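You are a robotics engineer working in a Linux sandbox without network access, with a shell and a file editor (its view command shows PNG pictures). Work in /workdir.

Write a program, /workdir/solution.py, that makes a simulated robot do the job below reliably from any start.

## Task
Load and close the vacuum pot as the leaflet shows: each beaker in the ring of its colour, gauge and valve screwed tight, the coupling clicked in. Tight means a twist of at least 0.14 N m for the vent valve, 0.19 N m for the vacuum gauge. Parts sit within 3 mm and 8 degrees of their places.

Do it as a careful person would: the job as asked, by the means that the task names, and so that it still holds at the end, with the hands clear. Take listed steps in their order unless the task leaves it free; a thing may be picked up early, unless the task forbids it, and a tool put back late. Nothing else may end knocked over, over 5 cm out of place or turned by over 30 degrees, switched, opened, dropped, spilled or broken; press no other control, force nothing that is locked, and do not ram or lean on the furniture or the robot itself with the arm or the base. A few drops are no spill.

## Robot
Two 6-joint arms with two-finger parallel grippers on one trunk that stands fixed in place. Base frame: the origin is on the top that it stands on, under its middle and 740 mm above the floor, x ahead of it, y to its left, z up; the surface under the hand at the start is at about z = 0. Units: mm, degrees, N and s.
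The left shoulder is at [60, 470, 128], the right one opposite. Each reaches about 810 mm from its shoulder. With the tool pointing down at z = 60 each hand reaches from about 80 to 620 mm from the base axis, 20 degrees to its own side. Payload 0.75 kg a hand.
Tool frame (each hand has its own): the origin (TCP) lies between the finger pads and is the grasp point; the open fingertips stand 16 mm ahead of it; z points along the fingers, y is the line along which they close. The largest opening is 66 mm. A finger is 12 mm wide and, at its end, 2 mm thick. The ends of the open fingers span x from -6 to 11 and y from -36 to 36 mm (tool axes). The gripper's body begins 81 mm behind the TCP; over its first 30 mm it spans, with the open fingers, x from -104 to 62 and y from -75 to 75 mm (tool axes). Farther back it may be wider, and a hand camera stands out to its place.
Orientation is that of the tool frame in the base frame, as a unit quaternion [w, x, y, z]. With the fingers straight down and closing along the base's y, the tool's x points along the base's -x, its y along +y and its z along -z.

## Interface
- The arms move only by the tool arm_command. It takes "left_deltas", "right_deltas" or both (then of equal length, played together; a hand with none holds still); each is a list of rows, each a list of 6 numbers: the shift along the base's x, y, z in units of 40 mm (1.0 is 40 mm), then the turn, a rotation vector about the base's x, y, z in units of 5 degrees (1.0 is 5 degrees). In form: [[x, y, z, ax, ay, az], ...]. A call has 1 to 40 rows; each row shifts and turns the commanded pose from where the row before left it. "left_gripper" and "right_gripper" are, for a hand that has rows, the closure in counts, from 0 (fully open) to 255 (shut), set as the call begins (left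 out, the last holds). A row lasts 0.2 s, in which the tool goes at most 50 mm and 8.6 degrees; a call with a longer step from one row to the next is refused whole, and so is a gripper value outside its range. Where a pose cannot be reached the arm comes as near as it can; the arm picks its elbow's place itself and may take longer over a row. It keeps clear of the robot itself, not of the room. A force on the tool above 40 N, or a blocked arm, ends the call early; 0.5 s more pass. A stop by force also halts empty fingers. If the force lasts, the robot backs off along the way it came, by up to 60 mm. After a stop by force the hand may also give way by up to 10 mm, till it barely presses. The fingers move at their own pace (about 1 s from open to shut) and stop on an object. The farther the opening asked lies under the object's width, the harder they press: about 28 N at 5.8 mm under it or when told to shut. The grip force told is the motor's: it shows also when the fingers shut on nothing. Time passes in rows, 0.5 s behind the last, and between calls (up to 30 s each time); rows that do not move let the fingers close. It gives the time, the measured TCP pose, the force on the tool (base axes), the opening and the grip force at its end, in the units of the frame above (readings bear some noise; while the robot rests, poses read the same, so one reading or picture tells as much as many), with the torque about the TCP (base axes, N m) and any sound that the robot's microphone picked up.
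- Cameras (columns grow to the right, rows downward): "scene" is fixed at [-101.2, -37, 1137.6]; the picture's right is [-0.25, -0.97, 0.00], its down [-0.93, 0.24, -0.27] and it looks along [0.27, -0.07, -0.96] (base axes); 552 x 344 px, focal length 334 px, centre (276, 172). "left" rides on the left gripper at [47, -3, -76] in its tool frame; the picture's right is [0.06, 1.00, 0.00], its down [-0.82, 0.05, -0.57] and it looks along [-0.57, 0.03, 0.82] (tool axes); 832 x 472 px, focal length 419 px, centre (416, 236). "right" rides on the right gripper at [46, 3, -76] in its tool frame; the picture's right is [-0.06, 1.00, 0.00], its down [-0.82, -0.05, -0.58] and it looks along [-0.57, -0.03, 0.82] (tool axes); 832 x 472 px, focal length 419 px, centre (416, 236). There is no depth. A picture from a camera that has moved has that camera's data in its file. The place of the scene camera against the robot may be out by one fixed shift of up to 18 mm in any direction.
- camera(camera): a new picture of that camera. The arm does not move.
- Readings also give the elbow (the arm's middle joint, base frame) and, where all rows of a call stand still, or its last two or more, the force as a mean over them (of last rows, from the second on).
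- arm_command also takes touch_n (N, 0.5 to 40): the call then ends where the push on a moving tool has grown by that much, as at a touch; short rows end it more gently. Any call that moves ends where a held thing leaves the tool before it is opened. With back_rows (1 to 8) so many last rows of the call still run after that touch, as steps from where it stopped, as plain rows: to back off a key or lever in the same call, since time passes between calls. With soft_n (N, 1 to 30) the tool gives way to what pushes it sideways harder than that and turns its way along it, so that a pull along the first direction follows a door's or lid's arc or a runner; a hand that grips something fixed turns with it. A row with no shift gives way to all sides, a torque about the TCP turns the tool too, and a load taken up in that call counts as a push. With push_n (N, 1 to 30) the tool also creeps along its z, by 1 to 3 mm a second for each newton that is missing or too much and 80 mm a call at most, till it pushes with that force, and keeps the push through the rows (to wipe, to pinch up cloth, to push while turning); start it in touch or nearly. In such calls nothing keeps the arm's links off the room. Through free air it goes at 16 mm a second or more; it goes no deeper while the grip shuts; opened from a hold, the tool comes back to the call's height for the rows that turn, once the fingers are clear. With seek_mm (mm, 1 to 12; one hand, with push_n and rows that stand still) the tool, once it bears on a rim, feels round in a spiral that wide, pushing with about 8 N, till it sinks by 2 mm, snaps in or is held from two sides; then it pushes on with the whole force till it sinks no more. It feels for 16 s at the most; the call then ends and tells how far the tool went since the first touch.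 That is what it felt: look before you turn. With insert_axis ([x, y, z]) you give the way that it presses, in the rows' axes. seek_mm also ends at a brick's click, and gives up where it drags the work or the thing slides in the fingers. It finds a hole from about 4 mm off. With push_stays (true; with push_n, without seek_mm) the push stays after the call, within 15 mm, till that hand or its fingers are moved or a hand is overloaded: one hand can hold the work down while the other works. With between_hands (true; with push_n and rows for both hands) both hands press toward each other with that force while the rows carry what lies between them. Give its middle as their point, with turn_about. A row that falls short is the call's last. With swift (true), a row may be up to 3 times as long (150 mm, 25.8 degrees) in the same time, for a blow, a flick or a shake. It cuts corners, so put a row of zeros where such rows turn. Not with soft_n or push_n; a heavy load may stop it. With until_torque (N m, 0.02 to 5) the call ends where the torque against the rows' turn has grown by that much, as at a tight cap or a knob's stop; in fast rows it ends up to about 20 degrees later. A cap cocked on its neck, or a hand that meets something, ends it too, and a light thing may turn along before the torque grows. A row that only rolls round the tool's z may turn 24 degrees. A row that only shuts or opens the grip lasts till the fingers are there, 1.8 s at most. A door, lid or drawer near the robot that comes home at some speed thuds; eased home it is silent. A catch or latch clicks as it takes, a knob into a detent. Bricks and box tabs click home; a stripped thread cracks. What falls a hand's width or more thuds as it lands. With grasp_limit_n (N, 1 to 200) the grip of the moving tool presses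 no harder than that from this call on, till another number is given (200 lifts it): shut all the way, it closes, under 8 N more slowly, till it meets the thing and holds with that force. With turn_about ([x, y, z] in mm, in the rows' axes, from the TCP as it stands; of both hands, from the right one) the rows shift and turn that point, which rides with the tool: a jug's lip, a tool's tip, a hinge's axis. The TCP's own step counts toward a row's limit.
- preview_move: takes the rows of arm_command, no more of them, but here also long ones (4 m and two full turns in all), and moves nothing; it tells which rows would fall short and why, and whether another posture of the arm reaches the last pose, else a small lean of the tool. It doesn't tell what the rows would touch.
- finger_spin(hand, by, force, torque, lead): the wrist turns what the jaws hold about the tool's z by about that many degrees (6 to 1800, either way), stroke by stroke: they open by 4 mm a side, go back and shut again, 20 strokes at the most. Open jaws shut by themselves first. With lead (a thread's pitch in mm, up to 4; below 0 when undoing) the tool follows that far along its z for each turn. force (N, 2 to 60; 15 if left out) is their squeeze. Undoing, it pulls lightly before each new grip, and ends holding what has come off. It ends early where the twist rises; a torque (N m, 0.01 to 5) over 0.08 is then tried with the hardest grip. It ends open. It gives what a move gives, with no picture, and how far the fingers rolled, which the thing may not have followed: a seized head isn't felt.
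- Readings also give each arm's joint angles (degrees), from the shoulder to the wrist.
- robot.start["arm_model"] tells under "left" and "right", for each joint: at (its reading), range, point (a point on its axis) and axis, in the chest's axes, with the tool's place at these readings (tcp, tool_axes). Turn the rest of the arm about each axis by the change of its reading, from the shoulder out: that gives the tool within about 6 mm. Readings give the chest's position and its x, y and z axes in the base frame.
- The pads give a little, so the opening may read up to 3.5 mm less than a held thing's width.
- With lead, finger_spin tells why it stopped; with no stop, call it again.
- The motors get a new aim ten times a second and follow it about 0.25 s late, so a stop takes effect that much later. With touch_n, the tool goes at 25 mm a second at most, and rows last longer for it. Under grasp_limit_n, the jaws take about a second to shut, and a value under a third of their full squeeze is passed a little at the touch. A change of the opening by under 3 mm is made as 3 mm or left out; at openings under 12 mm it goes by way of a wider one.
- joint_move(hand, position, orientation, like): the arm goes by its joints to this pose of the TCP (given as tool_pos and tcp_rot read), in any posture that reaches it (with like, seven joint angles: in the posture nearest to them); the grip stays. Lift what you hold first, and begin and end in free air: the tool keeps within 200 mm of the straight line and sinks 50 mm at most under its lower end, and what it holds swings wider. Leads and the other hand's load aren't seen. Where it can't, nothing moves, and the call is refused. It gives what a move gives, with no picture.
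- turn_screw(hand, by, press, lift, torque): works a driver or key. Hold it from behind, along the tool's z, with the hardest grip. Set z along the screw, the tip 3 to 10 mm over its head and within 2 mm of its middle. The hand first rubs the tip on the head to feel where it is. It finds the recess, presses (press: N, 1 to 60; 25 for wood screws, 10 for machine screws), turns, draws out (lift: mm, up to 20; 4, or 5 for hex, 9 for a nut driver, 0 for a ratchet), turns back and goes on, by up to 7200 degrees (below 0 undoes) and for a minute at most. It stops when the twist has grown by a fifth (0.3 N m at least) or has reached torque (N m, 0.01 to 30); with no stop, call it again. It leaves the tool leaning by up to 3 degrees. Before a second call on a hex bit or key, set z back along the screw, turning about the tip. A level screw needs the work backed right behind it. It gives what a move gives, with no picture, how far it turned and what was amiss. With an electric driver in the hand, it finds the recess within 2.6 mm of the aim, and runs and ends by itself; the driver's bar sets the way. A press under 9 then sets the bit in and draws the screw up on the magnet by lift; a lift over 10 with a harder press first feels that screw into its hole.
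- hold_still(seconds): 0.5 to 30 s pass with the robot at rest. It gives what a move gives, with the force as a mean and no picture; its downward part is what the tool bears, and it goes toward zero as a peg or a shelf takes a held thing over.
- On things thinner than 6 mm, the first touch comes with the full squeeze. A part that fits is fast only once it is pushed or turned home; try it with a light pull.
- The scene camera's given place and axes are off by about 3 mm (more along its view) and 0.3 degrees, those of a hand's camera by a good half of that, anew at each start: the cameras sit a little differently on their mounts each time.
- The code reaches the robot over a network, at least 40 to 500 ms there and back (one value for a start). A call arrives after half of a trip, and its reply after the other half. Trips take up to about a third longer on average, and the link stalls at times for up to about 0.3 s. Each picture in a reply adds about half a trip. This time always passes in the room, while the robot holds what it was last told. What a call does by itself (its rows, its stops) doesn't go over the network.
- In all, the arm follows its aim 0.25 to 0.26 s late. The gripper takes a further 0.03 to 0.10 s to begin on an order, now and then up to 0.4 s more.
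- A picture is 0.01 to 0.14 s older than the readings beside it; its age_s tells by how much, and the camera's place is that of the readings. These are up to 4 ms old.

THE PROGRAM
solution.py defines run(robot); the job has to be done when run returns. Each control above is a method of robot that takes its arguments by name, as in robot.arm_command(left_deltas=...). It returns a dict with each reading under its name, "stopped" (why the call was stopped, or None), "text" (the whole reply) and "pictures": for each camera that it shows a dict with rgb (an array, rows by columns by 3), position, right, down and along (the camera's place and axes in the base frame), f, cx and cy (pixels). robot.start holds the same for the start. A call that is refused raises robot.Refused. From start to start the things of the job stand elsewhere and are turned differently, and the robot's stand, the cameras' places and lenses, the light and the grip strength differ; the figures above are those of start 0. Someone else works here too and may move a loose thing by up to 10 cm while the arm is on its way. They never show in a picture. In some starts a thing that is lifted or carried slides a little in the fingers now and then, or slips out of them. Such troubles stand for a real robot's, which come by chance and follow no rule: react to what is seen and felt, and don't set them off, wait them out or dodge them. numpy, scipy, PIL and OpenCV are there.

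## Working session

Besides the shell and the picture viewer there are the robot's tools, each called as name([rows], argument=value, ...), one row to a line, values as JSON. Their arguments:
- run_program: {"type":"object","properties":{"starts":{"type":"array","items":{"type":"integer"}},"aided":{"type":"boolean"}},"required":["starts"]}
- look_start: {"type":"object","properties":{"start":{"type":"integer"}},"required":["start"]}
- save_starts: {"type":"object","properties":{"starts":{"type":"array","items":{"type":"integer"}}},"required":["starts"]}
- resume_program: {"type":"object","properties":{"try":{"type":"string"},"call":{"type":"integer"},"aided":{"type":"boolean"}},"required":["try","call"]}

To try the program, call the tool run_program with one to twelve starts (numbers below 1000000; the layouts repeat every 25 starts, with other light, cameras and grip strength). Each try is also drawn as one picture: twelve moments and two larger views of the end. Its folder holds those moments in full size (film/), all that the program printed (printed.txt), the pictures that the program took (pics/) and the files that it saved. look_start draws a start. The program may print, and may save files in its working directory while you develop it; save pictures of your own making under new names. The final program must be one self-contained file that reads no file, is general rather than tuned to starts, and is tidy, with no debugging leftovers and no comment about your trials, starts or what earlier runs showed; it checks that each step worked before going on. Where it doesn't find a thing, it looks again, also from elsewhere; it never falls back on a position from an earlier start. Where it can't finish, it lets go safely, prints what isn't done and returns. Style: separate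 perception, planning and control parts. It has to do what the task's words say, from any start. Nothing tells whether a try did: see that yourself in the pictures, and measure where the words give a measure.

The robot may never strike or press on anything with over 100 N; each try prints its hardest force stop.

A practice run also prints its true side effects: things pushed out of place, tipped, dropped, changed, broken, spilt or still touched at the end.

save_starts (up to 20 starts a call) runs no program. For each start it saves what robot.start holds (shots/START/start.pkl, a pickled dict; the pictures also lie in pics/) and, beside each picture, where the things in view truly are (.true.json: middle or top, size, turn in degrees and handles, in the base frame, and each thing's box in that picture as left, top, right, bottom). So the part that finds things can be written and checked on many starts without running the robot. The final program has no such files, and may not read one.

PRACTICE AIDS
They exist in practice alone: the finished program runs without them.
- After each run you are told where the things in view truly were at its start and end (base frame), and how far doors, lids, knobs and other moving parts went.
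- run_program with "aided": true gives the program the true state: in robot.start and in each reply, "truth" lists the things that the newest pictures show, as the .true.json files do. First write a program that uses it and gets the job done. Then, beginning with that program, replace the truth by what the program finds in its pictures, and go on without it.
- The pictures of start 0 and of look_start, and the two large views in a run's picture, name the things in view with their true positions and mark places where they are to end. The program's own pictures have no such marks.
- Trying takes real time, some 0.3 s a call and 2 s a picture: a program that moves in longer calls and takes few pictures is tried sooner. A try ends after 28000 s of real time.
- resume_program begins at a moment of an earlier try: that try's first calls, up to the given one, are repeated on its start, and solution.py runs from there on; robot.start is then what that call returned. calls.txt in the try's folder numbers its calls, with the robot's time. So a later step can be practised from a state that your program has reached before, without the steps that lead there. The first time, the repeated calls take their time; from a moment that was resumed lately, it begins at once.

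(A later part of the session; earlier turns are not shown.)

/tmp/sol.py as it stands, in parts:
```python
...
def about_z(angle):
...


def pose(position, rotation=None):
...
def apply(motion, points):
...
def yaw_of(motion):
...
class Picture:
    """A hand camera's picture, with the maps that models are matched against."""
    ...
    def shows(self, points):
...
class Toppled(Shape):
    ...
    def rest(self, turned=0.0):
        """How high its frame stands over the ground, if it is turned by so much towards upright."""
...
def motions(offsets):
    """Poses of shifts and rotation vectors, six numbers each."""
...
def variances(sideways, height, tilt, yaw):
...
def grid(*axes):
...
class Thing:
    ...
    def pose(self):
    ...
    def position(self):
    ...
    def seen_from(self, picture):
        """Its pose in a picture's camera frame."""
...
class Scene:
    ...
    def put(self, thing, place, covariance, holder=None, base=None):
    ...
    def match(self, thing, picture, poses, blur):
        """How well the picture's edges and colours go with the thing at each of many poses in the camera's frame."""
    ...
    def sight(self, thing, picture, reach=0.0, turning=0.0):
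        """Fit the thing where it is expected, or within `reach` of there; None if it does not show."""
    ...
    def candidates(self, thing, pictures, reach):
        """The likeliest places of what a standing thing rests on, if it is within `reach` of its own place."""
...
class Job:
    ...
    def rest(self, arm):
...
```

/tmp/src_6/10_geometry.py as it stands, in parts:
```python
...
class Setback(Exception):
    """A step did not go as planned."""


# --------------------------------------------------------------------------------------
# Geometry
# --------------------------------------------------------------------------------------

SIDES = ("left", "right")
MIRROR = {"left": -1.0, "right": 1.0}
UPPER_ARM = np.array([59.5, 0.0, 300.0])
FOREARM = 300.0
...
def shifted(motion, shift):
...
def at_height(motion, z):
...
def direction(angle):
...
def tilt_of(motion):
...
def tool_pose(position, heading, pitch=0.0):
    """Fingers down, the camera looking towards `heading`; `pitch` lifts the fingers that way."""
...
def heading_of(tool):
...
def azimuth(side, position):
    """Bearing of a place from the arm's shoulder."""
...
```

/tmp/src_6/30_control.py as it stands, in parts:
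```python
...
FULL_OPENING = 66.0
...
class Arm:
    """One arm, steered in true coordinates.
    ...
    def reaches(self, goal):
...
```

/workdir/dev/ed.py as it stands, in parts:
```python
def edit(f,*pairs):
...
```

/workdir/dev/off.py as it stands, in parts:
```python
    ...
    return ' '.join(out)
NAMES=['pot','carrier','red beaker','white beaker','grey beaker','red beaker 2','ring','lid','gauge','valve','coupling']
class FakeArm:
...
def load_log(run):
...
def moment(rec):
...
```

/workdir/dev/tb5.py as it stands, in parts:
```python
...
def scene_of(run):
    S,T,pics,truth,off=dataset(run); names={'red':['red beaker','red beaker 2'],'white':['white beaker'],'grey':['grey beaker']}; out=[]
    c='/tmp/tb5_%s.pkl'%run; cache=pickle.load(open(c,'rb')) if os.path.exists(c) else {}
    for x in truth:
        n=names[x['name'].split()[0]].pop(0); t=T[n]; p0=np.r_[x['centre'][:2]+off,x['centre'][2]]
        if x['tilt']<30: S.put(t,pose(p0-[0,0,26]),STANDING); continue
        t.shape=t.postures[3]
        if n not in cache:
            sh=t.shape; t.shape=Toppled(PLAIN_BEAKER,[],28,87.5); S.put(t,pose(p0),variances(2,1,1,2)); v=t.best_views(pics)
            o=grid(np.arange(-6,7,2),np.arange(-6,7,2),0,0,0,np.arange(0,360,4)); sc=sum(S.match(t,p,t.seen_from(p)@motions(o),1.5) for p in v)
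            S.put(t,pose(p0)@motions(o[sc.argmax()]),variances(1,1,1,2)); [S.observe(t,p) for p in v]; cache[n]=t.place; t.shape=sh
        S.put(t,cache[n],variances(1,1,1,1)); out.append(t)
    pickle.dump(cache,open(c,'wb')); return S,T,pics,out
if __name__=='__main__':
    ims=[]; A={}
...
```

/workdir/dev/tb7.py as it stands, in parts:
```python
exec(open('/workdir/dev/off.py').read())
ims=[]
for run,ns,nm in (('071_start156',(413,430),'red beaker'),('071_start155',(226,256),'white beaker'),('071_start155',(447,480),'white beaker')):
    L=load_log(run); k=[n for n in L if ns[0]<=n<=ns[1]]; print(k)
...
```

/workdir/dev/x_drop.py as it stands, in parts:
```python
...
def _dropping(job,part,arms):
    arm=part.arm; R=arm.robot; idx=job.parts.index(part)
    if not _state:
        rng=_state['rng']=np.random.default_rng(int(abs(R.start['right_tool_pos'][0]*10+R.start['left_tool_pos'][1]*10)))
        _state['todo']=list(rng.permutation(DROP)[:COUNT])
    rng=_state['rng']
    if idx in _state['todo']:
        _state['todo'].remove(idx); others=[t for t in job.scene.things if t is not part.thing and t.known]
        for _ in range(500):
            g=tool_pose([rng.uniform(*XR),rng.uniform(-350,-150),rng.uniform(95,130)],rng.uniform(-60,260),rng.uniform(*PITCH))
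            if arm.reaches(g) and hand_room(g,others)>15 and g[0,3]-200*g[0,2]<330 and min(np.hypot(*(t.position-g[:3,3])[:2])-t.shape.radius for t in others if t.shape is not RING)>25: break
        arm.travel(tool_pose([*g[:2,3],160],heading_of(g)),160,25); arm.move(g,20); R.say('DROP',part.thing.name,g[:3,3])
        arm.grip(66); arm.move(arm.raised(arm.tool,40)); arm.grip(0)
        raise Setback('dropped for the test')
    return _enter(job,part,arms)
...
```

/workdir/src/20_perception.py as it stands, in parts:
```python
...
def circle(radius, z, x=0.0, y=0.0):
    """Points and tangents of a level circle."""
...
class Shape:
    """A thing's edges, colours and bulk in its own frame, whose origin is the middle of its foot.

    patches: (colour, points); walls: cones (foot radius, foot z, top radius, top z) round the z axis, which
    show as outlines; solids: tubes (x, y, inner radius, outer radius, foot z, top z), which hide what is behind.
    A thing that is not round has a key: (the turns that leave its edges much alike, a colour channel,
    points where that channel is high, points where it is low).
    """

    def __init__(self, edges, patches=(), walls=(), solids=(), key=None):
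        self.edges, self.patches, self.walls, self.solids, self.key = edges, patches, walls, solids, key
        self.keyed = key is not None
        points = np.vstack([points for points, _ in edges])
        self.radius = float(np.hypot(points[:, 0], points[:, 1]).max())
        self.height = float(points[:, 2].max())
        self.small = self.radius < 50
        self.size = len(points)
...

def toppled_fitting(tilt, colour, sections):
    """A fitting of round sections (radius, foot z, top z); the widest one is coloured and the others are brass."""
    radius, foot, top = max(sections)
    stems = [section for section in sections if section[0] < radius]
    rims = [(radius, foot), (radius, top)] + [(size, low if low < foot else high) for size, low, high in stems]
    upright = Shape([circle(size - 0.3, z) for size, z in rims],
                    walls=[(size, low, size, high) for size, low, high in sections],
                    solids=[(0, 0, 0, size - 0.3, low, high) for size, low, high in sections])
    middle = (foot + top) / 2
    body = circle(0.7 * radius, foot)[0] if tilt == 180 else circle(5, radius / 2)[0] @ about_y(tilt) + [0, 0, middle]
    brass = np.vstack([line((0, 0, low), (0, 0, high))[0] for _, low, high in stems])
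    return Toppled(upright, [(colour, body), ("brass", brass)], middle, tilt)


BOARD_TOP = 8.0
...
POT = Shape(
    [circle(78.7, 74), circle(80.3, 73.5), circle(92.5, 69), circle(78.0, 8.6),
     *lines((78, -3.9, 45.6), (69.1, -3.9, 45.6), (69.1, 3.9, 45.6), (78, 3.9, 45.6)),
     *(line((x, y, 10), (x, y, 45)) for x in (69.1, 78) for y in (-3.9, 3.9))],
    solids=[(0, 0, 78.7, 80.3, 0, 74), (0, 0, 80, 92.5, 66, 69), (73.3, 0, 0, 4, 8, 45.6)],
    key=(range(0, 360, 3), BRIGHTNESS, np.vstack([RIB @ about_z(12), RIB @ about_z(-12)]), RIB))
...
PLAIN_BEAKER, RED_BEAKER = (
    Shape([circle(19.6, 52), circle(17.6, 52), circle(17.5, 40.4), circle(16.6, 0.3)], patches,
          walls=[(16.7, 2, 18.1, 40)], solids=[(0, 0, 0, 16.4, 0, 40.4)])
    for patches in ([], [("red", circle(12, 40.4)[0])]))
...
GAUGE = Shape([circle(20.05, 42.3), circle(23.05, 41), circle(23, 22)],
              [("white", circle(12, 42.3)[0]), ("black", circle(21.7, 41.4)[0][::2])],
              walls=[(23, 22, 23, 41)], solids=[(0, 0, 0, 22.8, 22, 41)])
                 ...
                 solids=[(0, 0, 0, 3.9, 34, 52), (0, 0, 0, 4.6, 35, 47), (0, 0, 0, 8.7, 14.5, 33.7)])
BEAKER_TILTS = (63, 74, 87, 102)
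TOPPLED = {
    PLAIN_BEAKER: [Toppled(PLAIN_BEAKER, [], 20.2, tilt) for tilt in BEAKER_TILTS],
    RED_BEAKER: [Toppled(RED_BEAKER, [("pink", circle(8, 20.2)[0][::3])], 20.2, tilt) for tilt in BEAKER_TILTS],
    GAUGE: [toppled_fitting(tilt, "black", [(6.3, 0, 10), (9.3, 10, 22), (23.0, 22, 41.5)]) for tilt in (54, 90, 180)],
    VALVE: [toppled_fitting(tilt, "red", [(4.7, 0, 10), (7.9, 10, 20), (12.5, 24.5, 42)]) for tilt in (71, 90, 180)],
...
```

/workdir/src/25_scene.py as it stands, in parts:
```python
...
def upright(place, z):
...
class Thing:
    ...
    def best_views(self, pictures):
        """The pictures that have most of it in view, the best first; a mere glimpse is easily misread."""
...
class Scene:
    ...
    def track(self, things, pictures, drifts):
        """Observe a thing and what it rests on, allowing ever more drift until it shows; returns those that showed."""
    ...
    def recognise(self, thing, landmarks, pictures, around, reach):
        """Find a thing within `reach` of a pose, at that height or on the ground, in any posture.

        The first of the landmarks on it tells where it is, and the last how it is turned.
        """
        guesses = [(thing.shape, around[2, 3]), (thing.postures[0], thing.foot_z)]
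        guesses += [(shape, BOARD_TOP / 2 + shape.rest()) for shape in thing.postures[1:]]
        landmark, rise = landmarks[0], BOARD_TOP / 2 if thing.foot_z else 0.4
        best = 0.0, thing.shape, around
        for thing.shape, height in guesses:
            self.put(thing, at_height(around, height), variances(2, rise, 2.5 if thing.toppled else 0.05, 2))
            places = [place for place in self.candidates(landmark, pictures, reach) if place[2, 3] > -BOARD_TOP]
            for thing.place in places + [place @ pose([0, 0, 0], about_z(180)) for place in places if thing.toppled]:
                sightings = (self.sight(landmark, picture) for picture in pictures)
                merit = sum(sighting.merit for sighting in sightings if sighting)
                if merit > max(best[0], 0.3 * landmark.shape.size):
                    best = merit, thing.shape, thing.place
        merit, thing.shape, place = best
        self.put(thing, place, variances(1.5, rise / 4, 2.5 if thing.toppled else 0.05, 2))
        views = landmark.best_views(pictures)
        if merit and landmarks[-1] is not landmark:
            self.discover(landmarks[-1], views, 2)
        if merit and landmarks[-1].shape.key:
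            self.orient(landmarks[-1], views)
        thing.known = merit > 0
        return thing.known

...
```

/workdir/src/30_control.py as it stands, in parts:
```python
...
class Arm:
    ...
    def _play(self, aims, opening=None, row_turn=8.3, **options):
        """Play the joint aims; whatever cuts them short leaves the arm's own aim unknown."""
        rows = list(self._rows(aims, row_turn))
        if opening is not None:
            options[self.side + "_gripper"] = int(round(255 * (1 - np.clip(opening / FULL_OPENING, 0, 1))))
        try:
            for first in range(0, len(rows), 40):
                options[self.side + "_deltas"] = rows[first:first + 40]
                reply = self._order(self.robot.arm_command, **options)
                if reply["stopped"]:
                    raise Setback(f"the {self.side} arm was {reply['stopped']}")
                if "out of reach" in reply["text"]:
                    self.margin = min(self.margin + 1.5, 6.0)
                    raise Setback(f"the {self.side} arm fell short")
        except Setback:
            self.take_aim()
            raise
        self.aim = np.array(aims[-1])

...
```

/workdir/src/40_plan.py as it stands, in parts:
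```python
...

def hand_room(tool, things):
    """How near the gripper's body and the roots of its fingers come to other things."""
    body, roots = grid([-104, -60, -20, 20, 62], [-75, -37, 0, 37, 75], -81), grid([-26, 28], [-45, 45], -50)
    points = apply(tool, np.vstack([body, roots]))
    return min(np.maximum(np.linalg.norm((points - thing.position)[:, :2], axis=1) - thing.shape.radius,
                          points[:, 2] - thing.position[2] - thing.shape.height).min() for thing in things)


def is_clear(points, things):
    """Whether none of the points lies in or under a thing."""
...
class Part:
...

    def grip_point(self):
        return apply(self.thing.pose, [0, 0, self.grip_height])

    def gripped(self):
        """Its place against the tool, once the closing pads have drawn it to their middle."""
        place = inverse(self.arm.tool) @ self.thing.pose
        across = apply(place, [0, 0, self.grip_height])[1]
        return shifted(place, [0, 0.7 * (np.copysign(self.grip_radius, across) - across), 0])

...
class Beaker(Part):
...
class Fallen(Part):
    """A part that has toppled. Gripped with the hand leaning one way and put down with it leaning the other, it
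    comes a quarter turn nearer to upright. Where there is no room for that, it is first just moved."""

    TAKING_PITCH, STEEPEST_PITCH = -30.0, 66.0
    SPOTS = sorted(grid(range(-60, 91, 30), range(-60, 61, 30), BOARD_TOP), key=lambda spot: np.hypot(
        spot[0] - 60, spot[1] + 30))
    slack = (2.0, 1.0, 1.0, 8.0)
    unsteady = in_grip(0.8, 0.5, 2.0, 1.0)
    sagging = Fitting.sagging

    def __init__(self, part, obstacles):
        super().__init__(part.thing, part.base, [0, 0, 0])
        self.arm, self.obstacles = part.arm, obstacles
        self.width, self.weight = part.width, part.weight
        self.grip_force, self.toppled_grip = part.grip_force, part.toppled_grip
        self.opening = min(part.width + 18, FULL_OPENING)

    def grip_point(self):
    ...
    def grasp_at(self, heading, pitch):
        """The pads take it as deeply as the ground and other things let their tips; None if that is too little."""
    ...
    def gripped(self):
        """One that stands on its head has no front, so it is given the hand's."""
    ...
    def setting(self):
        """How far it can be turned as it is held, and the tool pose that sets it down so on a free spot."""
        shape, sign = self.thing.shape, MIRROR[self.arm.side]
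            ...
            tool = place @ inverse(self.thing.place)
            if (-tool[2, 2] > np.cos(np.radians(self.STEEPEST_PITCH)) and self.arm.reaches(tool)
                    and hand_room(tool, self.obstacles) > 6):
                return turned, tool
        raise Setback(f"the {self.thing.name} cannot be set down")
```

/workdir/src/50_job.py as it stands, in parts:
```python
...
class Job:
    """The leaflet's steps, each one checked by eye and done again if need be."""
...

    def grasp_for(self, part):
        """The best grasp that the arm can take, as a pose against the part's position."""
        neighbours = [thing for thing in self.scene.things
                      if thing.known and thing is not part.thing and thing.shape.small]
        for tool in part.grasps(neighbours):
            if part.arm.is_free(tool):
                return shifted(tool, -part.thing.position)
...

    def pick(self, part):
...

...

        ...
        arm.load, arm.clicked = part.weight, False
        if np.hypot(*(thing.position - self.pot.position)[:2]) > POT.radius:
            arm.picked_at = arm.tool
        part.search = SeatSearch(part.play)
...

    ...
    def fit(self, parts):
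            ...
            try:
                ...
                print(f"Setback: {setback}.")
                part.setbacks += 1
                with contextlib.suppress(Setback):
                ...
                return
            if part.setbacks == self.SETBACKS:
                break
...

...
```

View /workdir/pics/v.png

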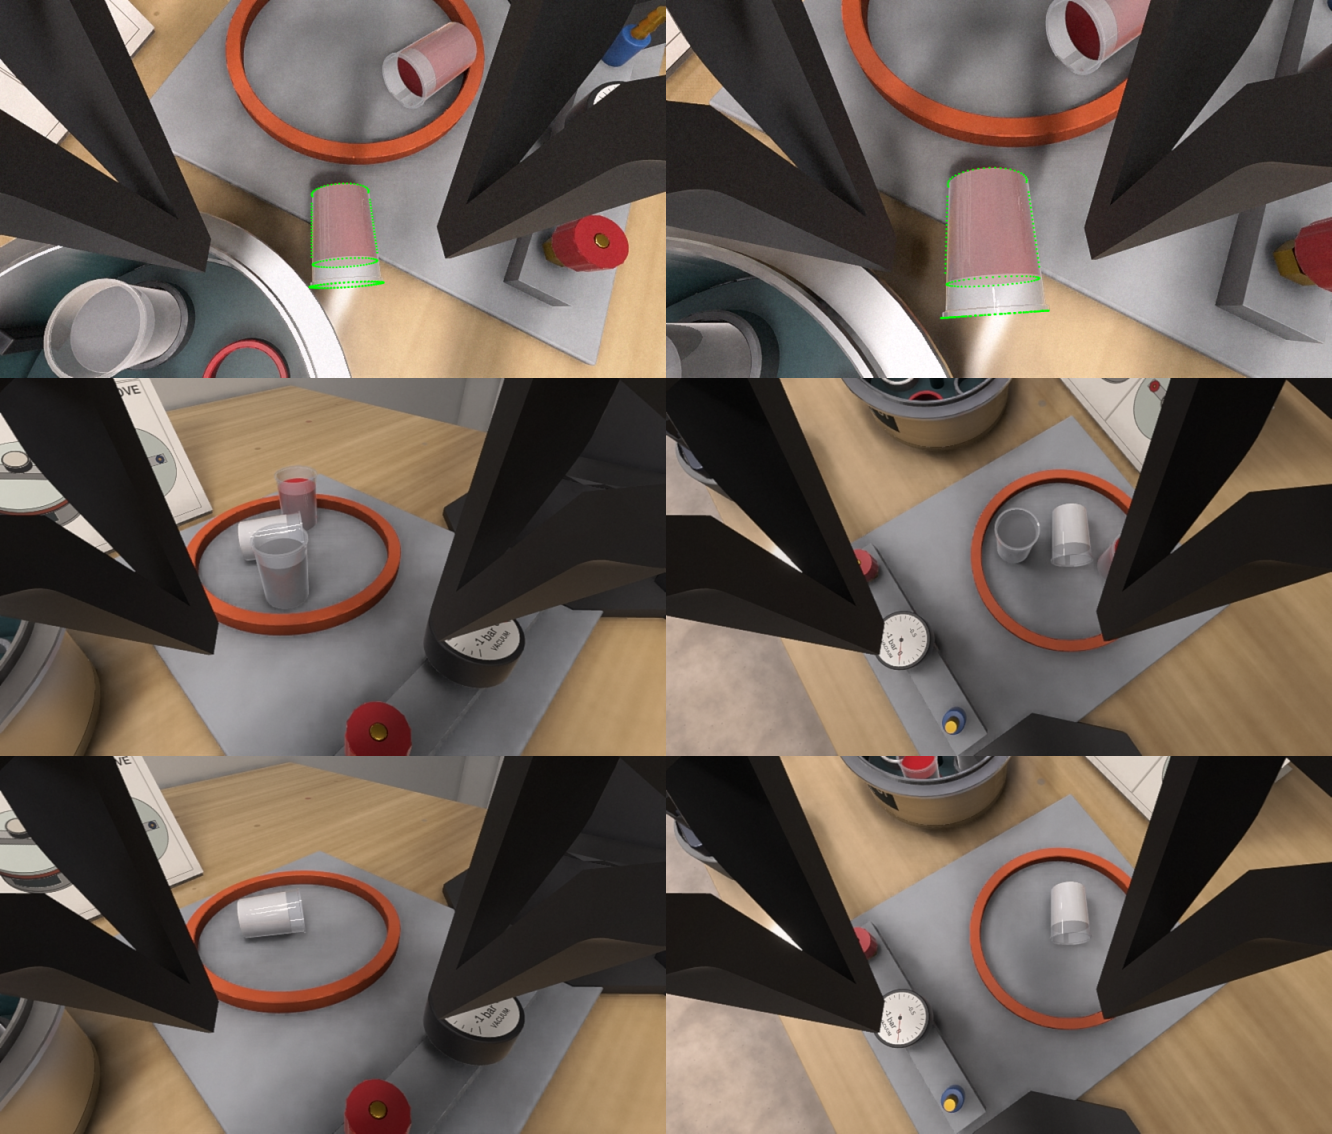

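```bash
cd /workdir; cat > dev/tb8.py <<'E'
exec(open('/workdir/dev/off.py').read())
def tour_of(run,a,b):
    L=load_log(run); ns=[n for n in L if a<=n<=b]; S,T,_=moment(L[ns[-1]]); pics=[]
    for n in ns:
        _,side,sh,t,st=L[n]; sh=dict(sh); sh['rgb']=cv2.imdecode(sh['rgb'],1); pics.append(Picture(sh,S.arms[side].calibration,66))
    return S,T,pics
CASES={'a':('071_start155',226,256,'white beaker',(225,-254,55),130),'b':('071_start155',447,480,'white beaker',(290,-193,16),130),'c':('071_start155',508,533,'white beaker',(150,250,16),240),'d':('071_start157',393,424,'grey beaker',(191,-163,75),130)}
def rate(S,th,p):
    si=[S.sight(th,q) for q in p]; vis=[q.shows(apply(th.seen_from(q),th.shape.sketch[0])).mean() for q in p]
    return sum(x.merit for x in si if x)/th.shape.size,' '.join('%.2f'%x.support if x else '-' if v>.5 else '.' for x,v in zip(si,vis))
if __name__=='__main__':
  for c in sys.argv[1:]:
    run,a,b,nm,last,reach=CASES[c]; S,T,pics=tour_of(run,a,b); t=T[nm]; print('==',c,len(pics))
    for t.shape in [t.postures[i] for i in ((1,3) if c!='d' else (0,))]:
        S.put(t,pose([*last[:2],4+t.shape.rest() if t.toppled else 8]),variances(2,4,2.5,2)); t0=time.time()
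        pl=S.candidates(t,pics,reach); print(getattr(t.shape,'tilt',0),'%.0fs'%(time.time()-t0))
        for q in pl:
            for f in (0,180)[:1+t.toppled]:
                t.place=q@pose([0,0,0],about_z(f)); print('   ',t.position.round(),'%.0f'%yaw_of(t.pose),'%.2f %s'%rate(S,t,pics))
    if c in 'ab':
        S.put(t,pose([219,-255,25.3]),variances(2,1,1,2)); o=grid(np.arange(-9,10,3),np.arange(-9,10,3),0,0,0,np.arange(0,360,5)); sc=sum(S.match(t,p,t.seen_from(p)@motions(o),2.0) for p in pics)
        t.place=t.place@motions(o[sc.argmax()]); print('true',t.position,yaw_of(t.pose),sc.max(),rate(S,t,pics))
        o=grid(np.arange(-130,131,3),np.arange(-130,131,3),0,0,0,0); best=np.max([sum(S.match(t,p,t.seen_from(p)@motions(o+[0,0,0,0,0,y]),2.0) for p in pics) for y in range(0,180,15)],0); print('coarse max',best.max(),apply(t.pose,o[best.argmax(),:3]),(best>sc.max()*.85).sum())
E
export OMP_NUM_THREADS=1 OPENBLAS_NUM_THREADS=1; (timeout 200 python dev/tb8.py a d > /tmp/o1 2>&1 & timeout 200 python dev/tb8.py b c > /tmp/o2 2>&1; wait); cat /tmp/o1 /tmp/o2
```

```text
== a 8
63 11s
    [ 233. -243.   23.] 50 0.08 . - - - 0.84 . - -
    [ 233. -243.   23.] -130 0.11 - - - - . . - 0.59
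    [ 165. -268.   20.] 176 0.00 - - - - . . - -
    [ 165. -268.   20.] -4 0.00 - - - - . . - -
    [ 232. -248.   33.] 46 0.00 . - - - . . - -
    [ 232. -248.   33.] -134 0.00 - - - - . . - -
    [ 218. -215.   21.] 66 0.00 - . - - . . . -
    [ 218. -215.   21.] -114 0.00 - - - - . . - -
    [ 167. -256.   19.] 166 0.00 - - - - . . - -
    [ 167. -256.   19.] -14 0.00 - - - - . . - -
87 4s
    [ 206. -224.   24.] 101 0.13 - - - 0.59 0.74 . - -
    [ 206. -224.   24.] -79 0.00 - - - - . . - -
    [ 194. -225.   17.] 110 0.08 - - - - 0.84 . - -
    [ 194. -225.   17.] -70 0.00 - - - - . . - -
    [ 202. -215.   17.] 103 0.13 - - - - 0.84 . - -
    [ 202. -215.   17.] -77 0.07 - - 0.58 - . . - -
true [ 225.  -255.    25.3] -125.00000000000004 1.1582541 (0.8899324719432511, '- 0.57 0.66 0.70 . . 0.66 0.74')
coarse max 1.412757 [ 224.75 -253.61   25.3 ] 3
== d 8
0 0s
    [ 170. -122.   -2.] 0 1.26 0.58 - 0.68 0.86 0.59 0.70 - 0.83
== b 8
63 11s
    [ 182. -235.   23.] 128 0.00 - - - - . . - -
    [ 182. -235.   23.] -52 0.00 - - - - . . - -
    [ 184. -233.   22.] 123 0.00 - - - - . . - -
    [ 184. -233.   22.] -57 0.00 - - - - . . - -
    [ 185. -232.   22.] 121 0.00 - - - - . . - -
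    [ 185. -232.   22.] -59 0.00 - - - - . . - -
    [ 166. -261.   21.] 175 0.00 - - - - . . - -
    [ 166. -261.   21.] -5 0.00 - - - - . . - -
    [ 173. -243.   24.] 140 0.00 - - - - . . - -
    [ 173. -243.   24.] -40 0.12 0.60 - - - . . - -
87 4s
    [ 190. -226.   18.] 110 0.00 - - - - . . - -
    [ 190. -226.   18.] -70 0.00 - - - - . . - -
    [ 191. -226.   18.] 111 0.00 - - - - . . - -
    [ 191. -226.   18.] -69 0.00 - - - - . . - -
    [ 163. -255.    6.] 166 0.00 - - - - . . - -
    [ 163. -255.    6.] -14 0.00 - - - - . . - -
    [ 184. -233.   23.] 123 0.00 - - - - . . - -
    [ 184. -233.   23.] -57 0.00 - - - - . . - -
true [ 225.  -252.    25.3] -125.00000000000004 1.2996511 (0.9835448756708786, '0.64 - 0.70 0.70 . . 0.67 0.74')
coarse max 1.1781441 [ 225.49 -254.79   25.3 ] 2
== c 8
63 11s
    [171. 245.  20.] 3 0.06 - - - 0.60 . . - -
    [171. 245.  20.] -177 0.00 - - - - . . - -
    [162. 304.  25.] 5 0.06 0.60 - - - . . - -
    [162. 304.  25.] -175 0.35 - - - - . . - 0.82
    [162. 289.  26.] 3 0.00 - - - - . . - -
    [162. 289.  26.] -177 0.39 - - - - . . - 0.85
    [170. 240.  21.] 10 0.00 - - - - . . - -
    [170. 240.  21.] -170 0.00 - - - - . . - -
    [306. 122.  11.] -0 0.21 - . - 0.69 - . - .
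    [306. 122.  11.] 180 0.00 - . - - - . - .
87 4s
    [362. 123.  19.] 95 0.42 0.83 . - - 0.69 . 0.55 .
    [362. 123.  19.] -85 0.00 . . - - - . . .
    [357. 122.  22.] 92 0.27 0.67 . - - 0.64 . . .
    [357. 122.  22.] -88 0.04 0.58 . - - - . . .
    [176.   7.  11.] 122 0.00 . . . . - - . -
    [176.   7.  11.] -58 0.00 . . . . - - . .
```

```bash
cd /workdir; python - <<'E'
exec(open('/workdir/dev/ed.py').read())
edit('src/10_geometry.py',
'''    """A step did not go as planned."""
''','''    """A step did not go as planned."""

    weight = 1


class Collision(Setback):
    """The hand has run into something, which is not to be tried often."""

    weight = 4
''')
edit('src/30_control.py',
'''                    raise Setback(f"the {self.side} arm was {reply['stopped']}")
''','''                    kind = Collision if "force" in reply["stopped"] else Setback
                    raise kind(f"the {self.side} arm was {reply['stopped']}")
''')
edit('src/20_perception.py',
'''    points where that channel is high, points where it is low).
    """
''','''    points where that channel is high, points where it is low). To be recognised, the merits of its sightings
    must add up to `least_merit` times its size.
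    """

    least_merit = 0.3
''',
'''def toppled_fitting(''','''class ToppledBeaker(Toppled):
    """Its edges are faint, so that clutter easily passes for it. Its frame lies in the middle of the resin."""

    TILTS = (17, 63, 74, 87, 102)
    least_merit = 0.6

    def __init__(self, upright, tilt):
        super().__init__(upright, [("pink", circle(8, 20.2)[0][::3])] if upright.patches else [], 20.2, tilt)


def toppled_fitting(''',
('BEAKER_TILTS = ','    GAUGE: [toppled'),
'''TOPPLED = {
    **{shape: [ToppledBeaker(shape, tilt) for tilt in ToppledBeaker.TILTS] for shape in (PLAIN_BEAKER, RED_BEAKER)},
''')
edit('src/25_scene.py',
'''        guesses += [(shape, BOARD_TOP / 2 + shape.rest()) for shape in thing.postures[1:]]
''','''        guesses += [(shape, ground + shape.rest()) for shape in thing.postures[1:] for ground in (BOARD_TOP, 0)]
''',
'''            self.put(thing, at_height(around, height), variances(2, rise, 2.5 if thing.toppled else 0.05, 2))
''','''            spread = variances(2, rise / 2, 2.5, 2) if thing.toppled else variances(2, rise, 0.05, 2)
            self.put(thing, at_height(around, height), spread)
''',
'0.3 * landmark.shape.size','landmark.shape.least_merit * landmark.shape.size')
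edit('src/40_plan.py',
('def hand_room(','    return min(np.maximum('),
'''def hand_room(tool, opening, things):
    """How near the gripper's body and the flanks of its wedge-shaped fingers come to other things."""
    body = grid([-104, -60, -20, 20, 62], [-75, -37, 0, 37, 75], -81)
    flanks = [[2.5 + across * (7 + 0.3 * back), sign * (opening / 2 + 3 + 0.4 * back), 16 - back]
              for across, sign, back in grid([-1, 0, 1], [-1, 1], range(32, 81, 12))]
    points = apply(tool, np.vstack([body, flanks]))
''',
'''self.opening = min(part.width + 18, FULL_OPENING)''','''self.opening = min(part.width + 13, FULL_OPENING)''',
('''    def grip_point(self):
        return apply(self.thing.pose, self.toppled_grip''','''    def gripped(self):
        """One that stands on its head'''),
'''    def grasp_at(self, heading, pitch, along):
        """The pads take it `along` its axis from its frame, as deeply as the ground and other things let their tips.

        None if they cannot get hold of it so.
        """
        point = apply(self.thing.pose, along * self.thing.shape.tipping[:3, 2])
        ground = self.thing.position[2] - self.thing.shape.rest()
        sweep = np.linspace(self.width / 2, self.opening / 2 + 5, 4)
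        for depth in np.arange(0, 14.5, 0.5):
            tool = tool_pose(point, heading, pitch) @ pose([-2.5, 0, -depth])
            tips = apply(tool, grid([-3.5, 2.5, 8.5], np.r_[sweep, -sweep], 16)) - [0, 0, 2.5]
            if tips[:, 2].min() > ground and is_clear(tips, self.obstacles):
                return tool if self.has_room(tool) and self.arm.reaches(shifted(tool, [0, 0, 100])) else None
        return None

    def has_room(self, tool):
        return hand_room(tool, self.opening, self.obstacles) > 5 and self.arm.reaches(tool)

    def grasps(self, neighbours):
        if self.thing.shape.keyed:
            headings = [yaw_of(self.thing.pose), yaw_of(self.thing.pose) + 180]
        else:
            headings = azimuth(self.arm.side, self.thing.position) + np.array([0, 40, -40, 80, -80, 120, -120, 160])
        turning = [(heading, self.TAKING_PITCH, self.toppled_grip)
                   for heading in (headings[:1] if self.thing.shape.keyed else headings)]
        moving = [(heading, pitch, along) for along in (self.toppled_grip, -self.toppled_grip)
                  for pitch in (0, -15, 15, 30, -30) for heading in headings]
        return [tool for tool in (self.grasp_at(*way) for way in turning + moving) if tool is not None]

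''',
'''            if (-tool[2, 2] > np.cos(np.radians(self.STEEPEST_PITCH)) and self.arm.reaches(tool)
                    and hand_room(tool, self.obstacles) > 6):
''','''            if -tool[2, 2] > np.cos(np.radians(self.STEEPEST_PITCH)) and self.has_room(tool):
''',
'''    SPOTS = sorted(grid(range(-60, 91, 30), range(-60, 61, 30), BOARD_TOP), key=lambda spot: np.hypot(
        spot[0] - 60, spot[1] + 30))
''','''    SPOTS = sorted(grid(range(-60, 91, 30), range(-60, 61, 30), BOARD_TOP),
                   key=lambda spot: np.hypot(spot[0] - 60, spot[1] + 30))
''')
edit('src/50_job.py',
'''        neighbours = [thing for thing in self.scene.things
                      if thing.known and thing is not part.thing and thing.shape.small]
''','''        neighbours = [thing for thing in self.scene.things
                      if thing.known and thing is not part.thing and thing.shape.small]
        neighbours += [self.pot] * self.is_beside_pot(part.thing)
''',
'''        if np.hypot(*(thing.position - self.pot.position)[:2]) > POT.radius:
''','''        if self.is_beside_pot(thing):
''',
'''    def grasp_for(self, part):''','''    def is_beside_pot(self, thing):
        return bool(np.hypot(*(thing.position - self.pot.position)[:2]) > POT.radius)

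    def grasp_for(self, part):''',
'part.setbacks += 1','part.setbacks += setback.weight',
'part.setbacks == self.SETBACKS','part.setbacks >= self.SETBACKS')
edit('dev/x_drop.py','hand_room(g,others)','hand_room(g,66,others)')
E
cat > dev/tb9.py <<'E'
exec(open('/workdir/dev/tb8.py').read().split("\nif __name__")[0])
for c in sys.argv[1:]:
    if c=='g':
        class A(FakeArm): reaches=Arm.reaches
        for run,n,nm in (('071_start156',412,'red beaker'),('071_start156',412,'red beaker 2'),('071_start157',293,'red beaker'),('071_start158',371,'white beaker')):
            L=load_log(run); S,T,p=moment(L[max(k for k in L if k<=n+14 and L[k][4]['things'][NAMES.index(nm)][2])]); t=T[nm]; t.shape=t.postures[t.postures.index(t.shape)+1]
            b=Beaker(t,T['carrier'],[0,0,0]); b.arm=A(S.arms['right'].calibration,0); F=Fallen(b,[o for o in S.things if o.known and o is not t]); t0=time.time(); G=F.grasps([])
            print(run,t.position,t.shape.tilt,yaw_of(t.pose),'%.1fs'%(time.time()-t0),[(round(heading_of(g)),round(np.degrees(np.arcsin(g[:3,2]@direction(heading_of(g))))),g[:3,3].round().tolist()) for g in G])
        continue
    run,a,b,nm,last,reach=CASES[c]; S,T,pics=tour_of(run,a,b); t=T[nm]; t.shape=t.postures[0]; t0=time.time()
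    print(c,S.recognise(t,[t],pics,pose(last),reach),getattr(t.shape,'tilt',0),t.position,yaw_of(t.pose),rate(S,t,pics),'%.0fs'%(time.time()-t0),flush=True)
    if c=='d':
        class A(FakeArm): reaches=Arm.reaches
        print(S.track([t],t.best_views(pics),Job.STANDING_DRIFTS),tilt_of(t.pose))
        b=Beaker(t,T['carrier'],[0,0,0]); b.arm=A(S.arms['right'].calibration,0); F=Fallen(b,[o for o in S.things if o.known and o is not t]); G=F.grasps([])
        print([(round(heading_of(g)),round(np.degrees(np.arcsin(g[:3,2]@direction(heading_of(g))))),g[:3,3].round().tolist()) for g in G])
E
export OMP_NUM_THREADS=1 OPENBLAS_NUM_THREADS=1; (timeout 250 python dev/tb9.py g a d > /tmp/o1 2>&1 & timeout 250 python dev/tb9.py b c > /tmp/o2 2>&1; wait); cat /tmp/o1 /tmp/o2
```

```text
071_start156 [ 144.06 -150.05   24.81] 87 120.2922644646173 0.0s [(120, 30, [149.0, -158.0, 28.0])]
071_start156 [ 138.01 -282.98   25.29] 87 65.61700747985506 0.3s [(66, 0, [143.0, -272.0, 39.0]), (66, -15, [144.0, -269.0, 37.0]), (66, 30, [143.0, -273.0, 28.0]), (66, 0, [135.0, -290.0, 39.0])]
071_start157 [ 198.38 -347.98   33.31] 102 133.86827345605317 0.2s []
071_start158 [ 214.82 -313.59   24.99] 87 -59.56167061369753 0.0s [(-60, -30, [221.0, -325.0, 26.0]), (-60, 0, [221.0, -324.0, 26.0]), (120, 0, [219.0, -320.0, 26.0]), (-60, -15, [221.0, -325.0, 26.0]), (120, -15, [218.0, -320.0, 26.0]), (-60, 15, [221.0, -324.0, 28.0]), (120, 15, [219.0, -320.0, 28.0]), (120, 30, [219.0, -321.0, 28.0]), (-60, -30, [221.0, -325.0, 26.0]), (-60, 0, [211.0, -307.0, 26.0]), (120, 0, [208.0, -303.0, 26.0]), (-60, -15, [211.0, -308.0, 26.0]), (120, 15, [209.0, -303.0, 28.0]), (120, 30, [209.0, -304.0, 28.0]), (-60, -30, [211.0, -308.0, 25.0])]
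a True 0 [ 182.75 -236.81   51.31] 0.00027348810166441057 (0.0, '- - - - . . - -') 76s
d True 17 [ 168.48 -130.1    23.82] 80.71959153274142 (2.069722770891602, '0.75 0.76 0.81 0.83 0.91 0.78 0.67 0.88') 80s
[<__main__.Thing object at 0x7f8f3d8ce8d0>] 3.0600671873542304
[(-99, -15, [168.0, -130.0, 33.0]), (81, 15, [169.0, -125.0, 34.0]), (81, 30, [169.0, -125.0, 35.0]), (-99, -30, [168.0, -129.0, 32.0]), (-99, -15, [168.0, -137.0, 19.0]), (81, 15, [169.0, -132.0, 20.0]), (81, 30, [169.0, -134.0, 21.0]), (-99, -30, [168.0, -138.0, 18.0])]
b False 0 [ 290. -193.   16.] 0.0 (0.0, '- . - - - . - .') 84s
c True 0 [181.63  17.12  -5.41] 3.494509243835527e-06 (0.7263915174248111, '. . . . 0.85 0.76 . 0.79') 62s
```

```bash
cd /workdir; ls; wc -l src/*; cat dev/build.py; diff -r src /tmp/src_6 | wc -l
```

```text
dev
pics
runs
shots
solution.py
src
start0
   211 src/10_geometry.py
   319 src/20_perception.py
   489 src/25_scene.py
   282 src/30_control.py
   399 src/40_plan.py
   541 src/50_job.py
  2241 total
import sys,glob,pickle,zlib,base64
src=''.join(open(f).read() for f in sorted(glob.glob('/workdir/src/*.py')))
if sys.argv[1]=='dev':
    res=None; stop=0
    if len(sys.argv)>2:
        st=pickle.load(open(glob.glob('/workdir/runs/%s*/state_%s.pkl'%(sys.argv[2],sys.argv[3]))[0],'rb')); st['n']=int(sys.argv[3]); res=base64.b64encode(zlib.compress(pickle.dumps(st))).decode()
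        stop=int(sys.argv[4]) if len(sys.argv)>4 else 0
    src+=open('/workdir/dev/wrap.py').read()+'RESUME=%r\nSTOP=%d\nLIMIT=%s\n'%(res,stop,__import__('os').environ.get('LIMIT',1800))
if __import__('os').environ.get('EXP'): src+=open('/workdir/dev/'+__import__('os').environ['EXP']).read()
compile(src,'s','exec'); open('/workdir/solution.py','w').write(src)
369
```

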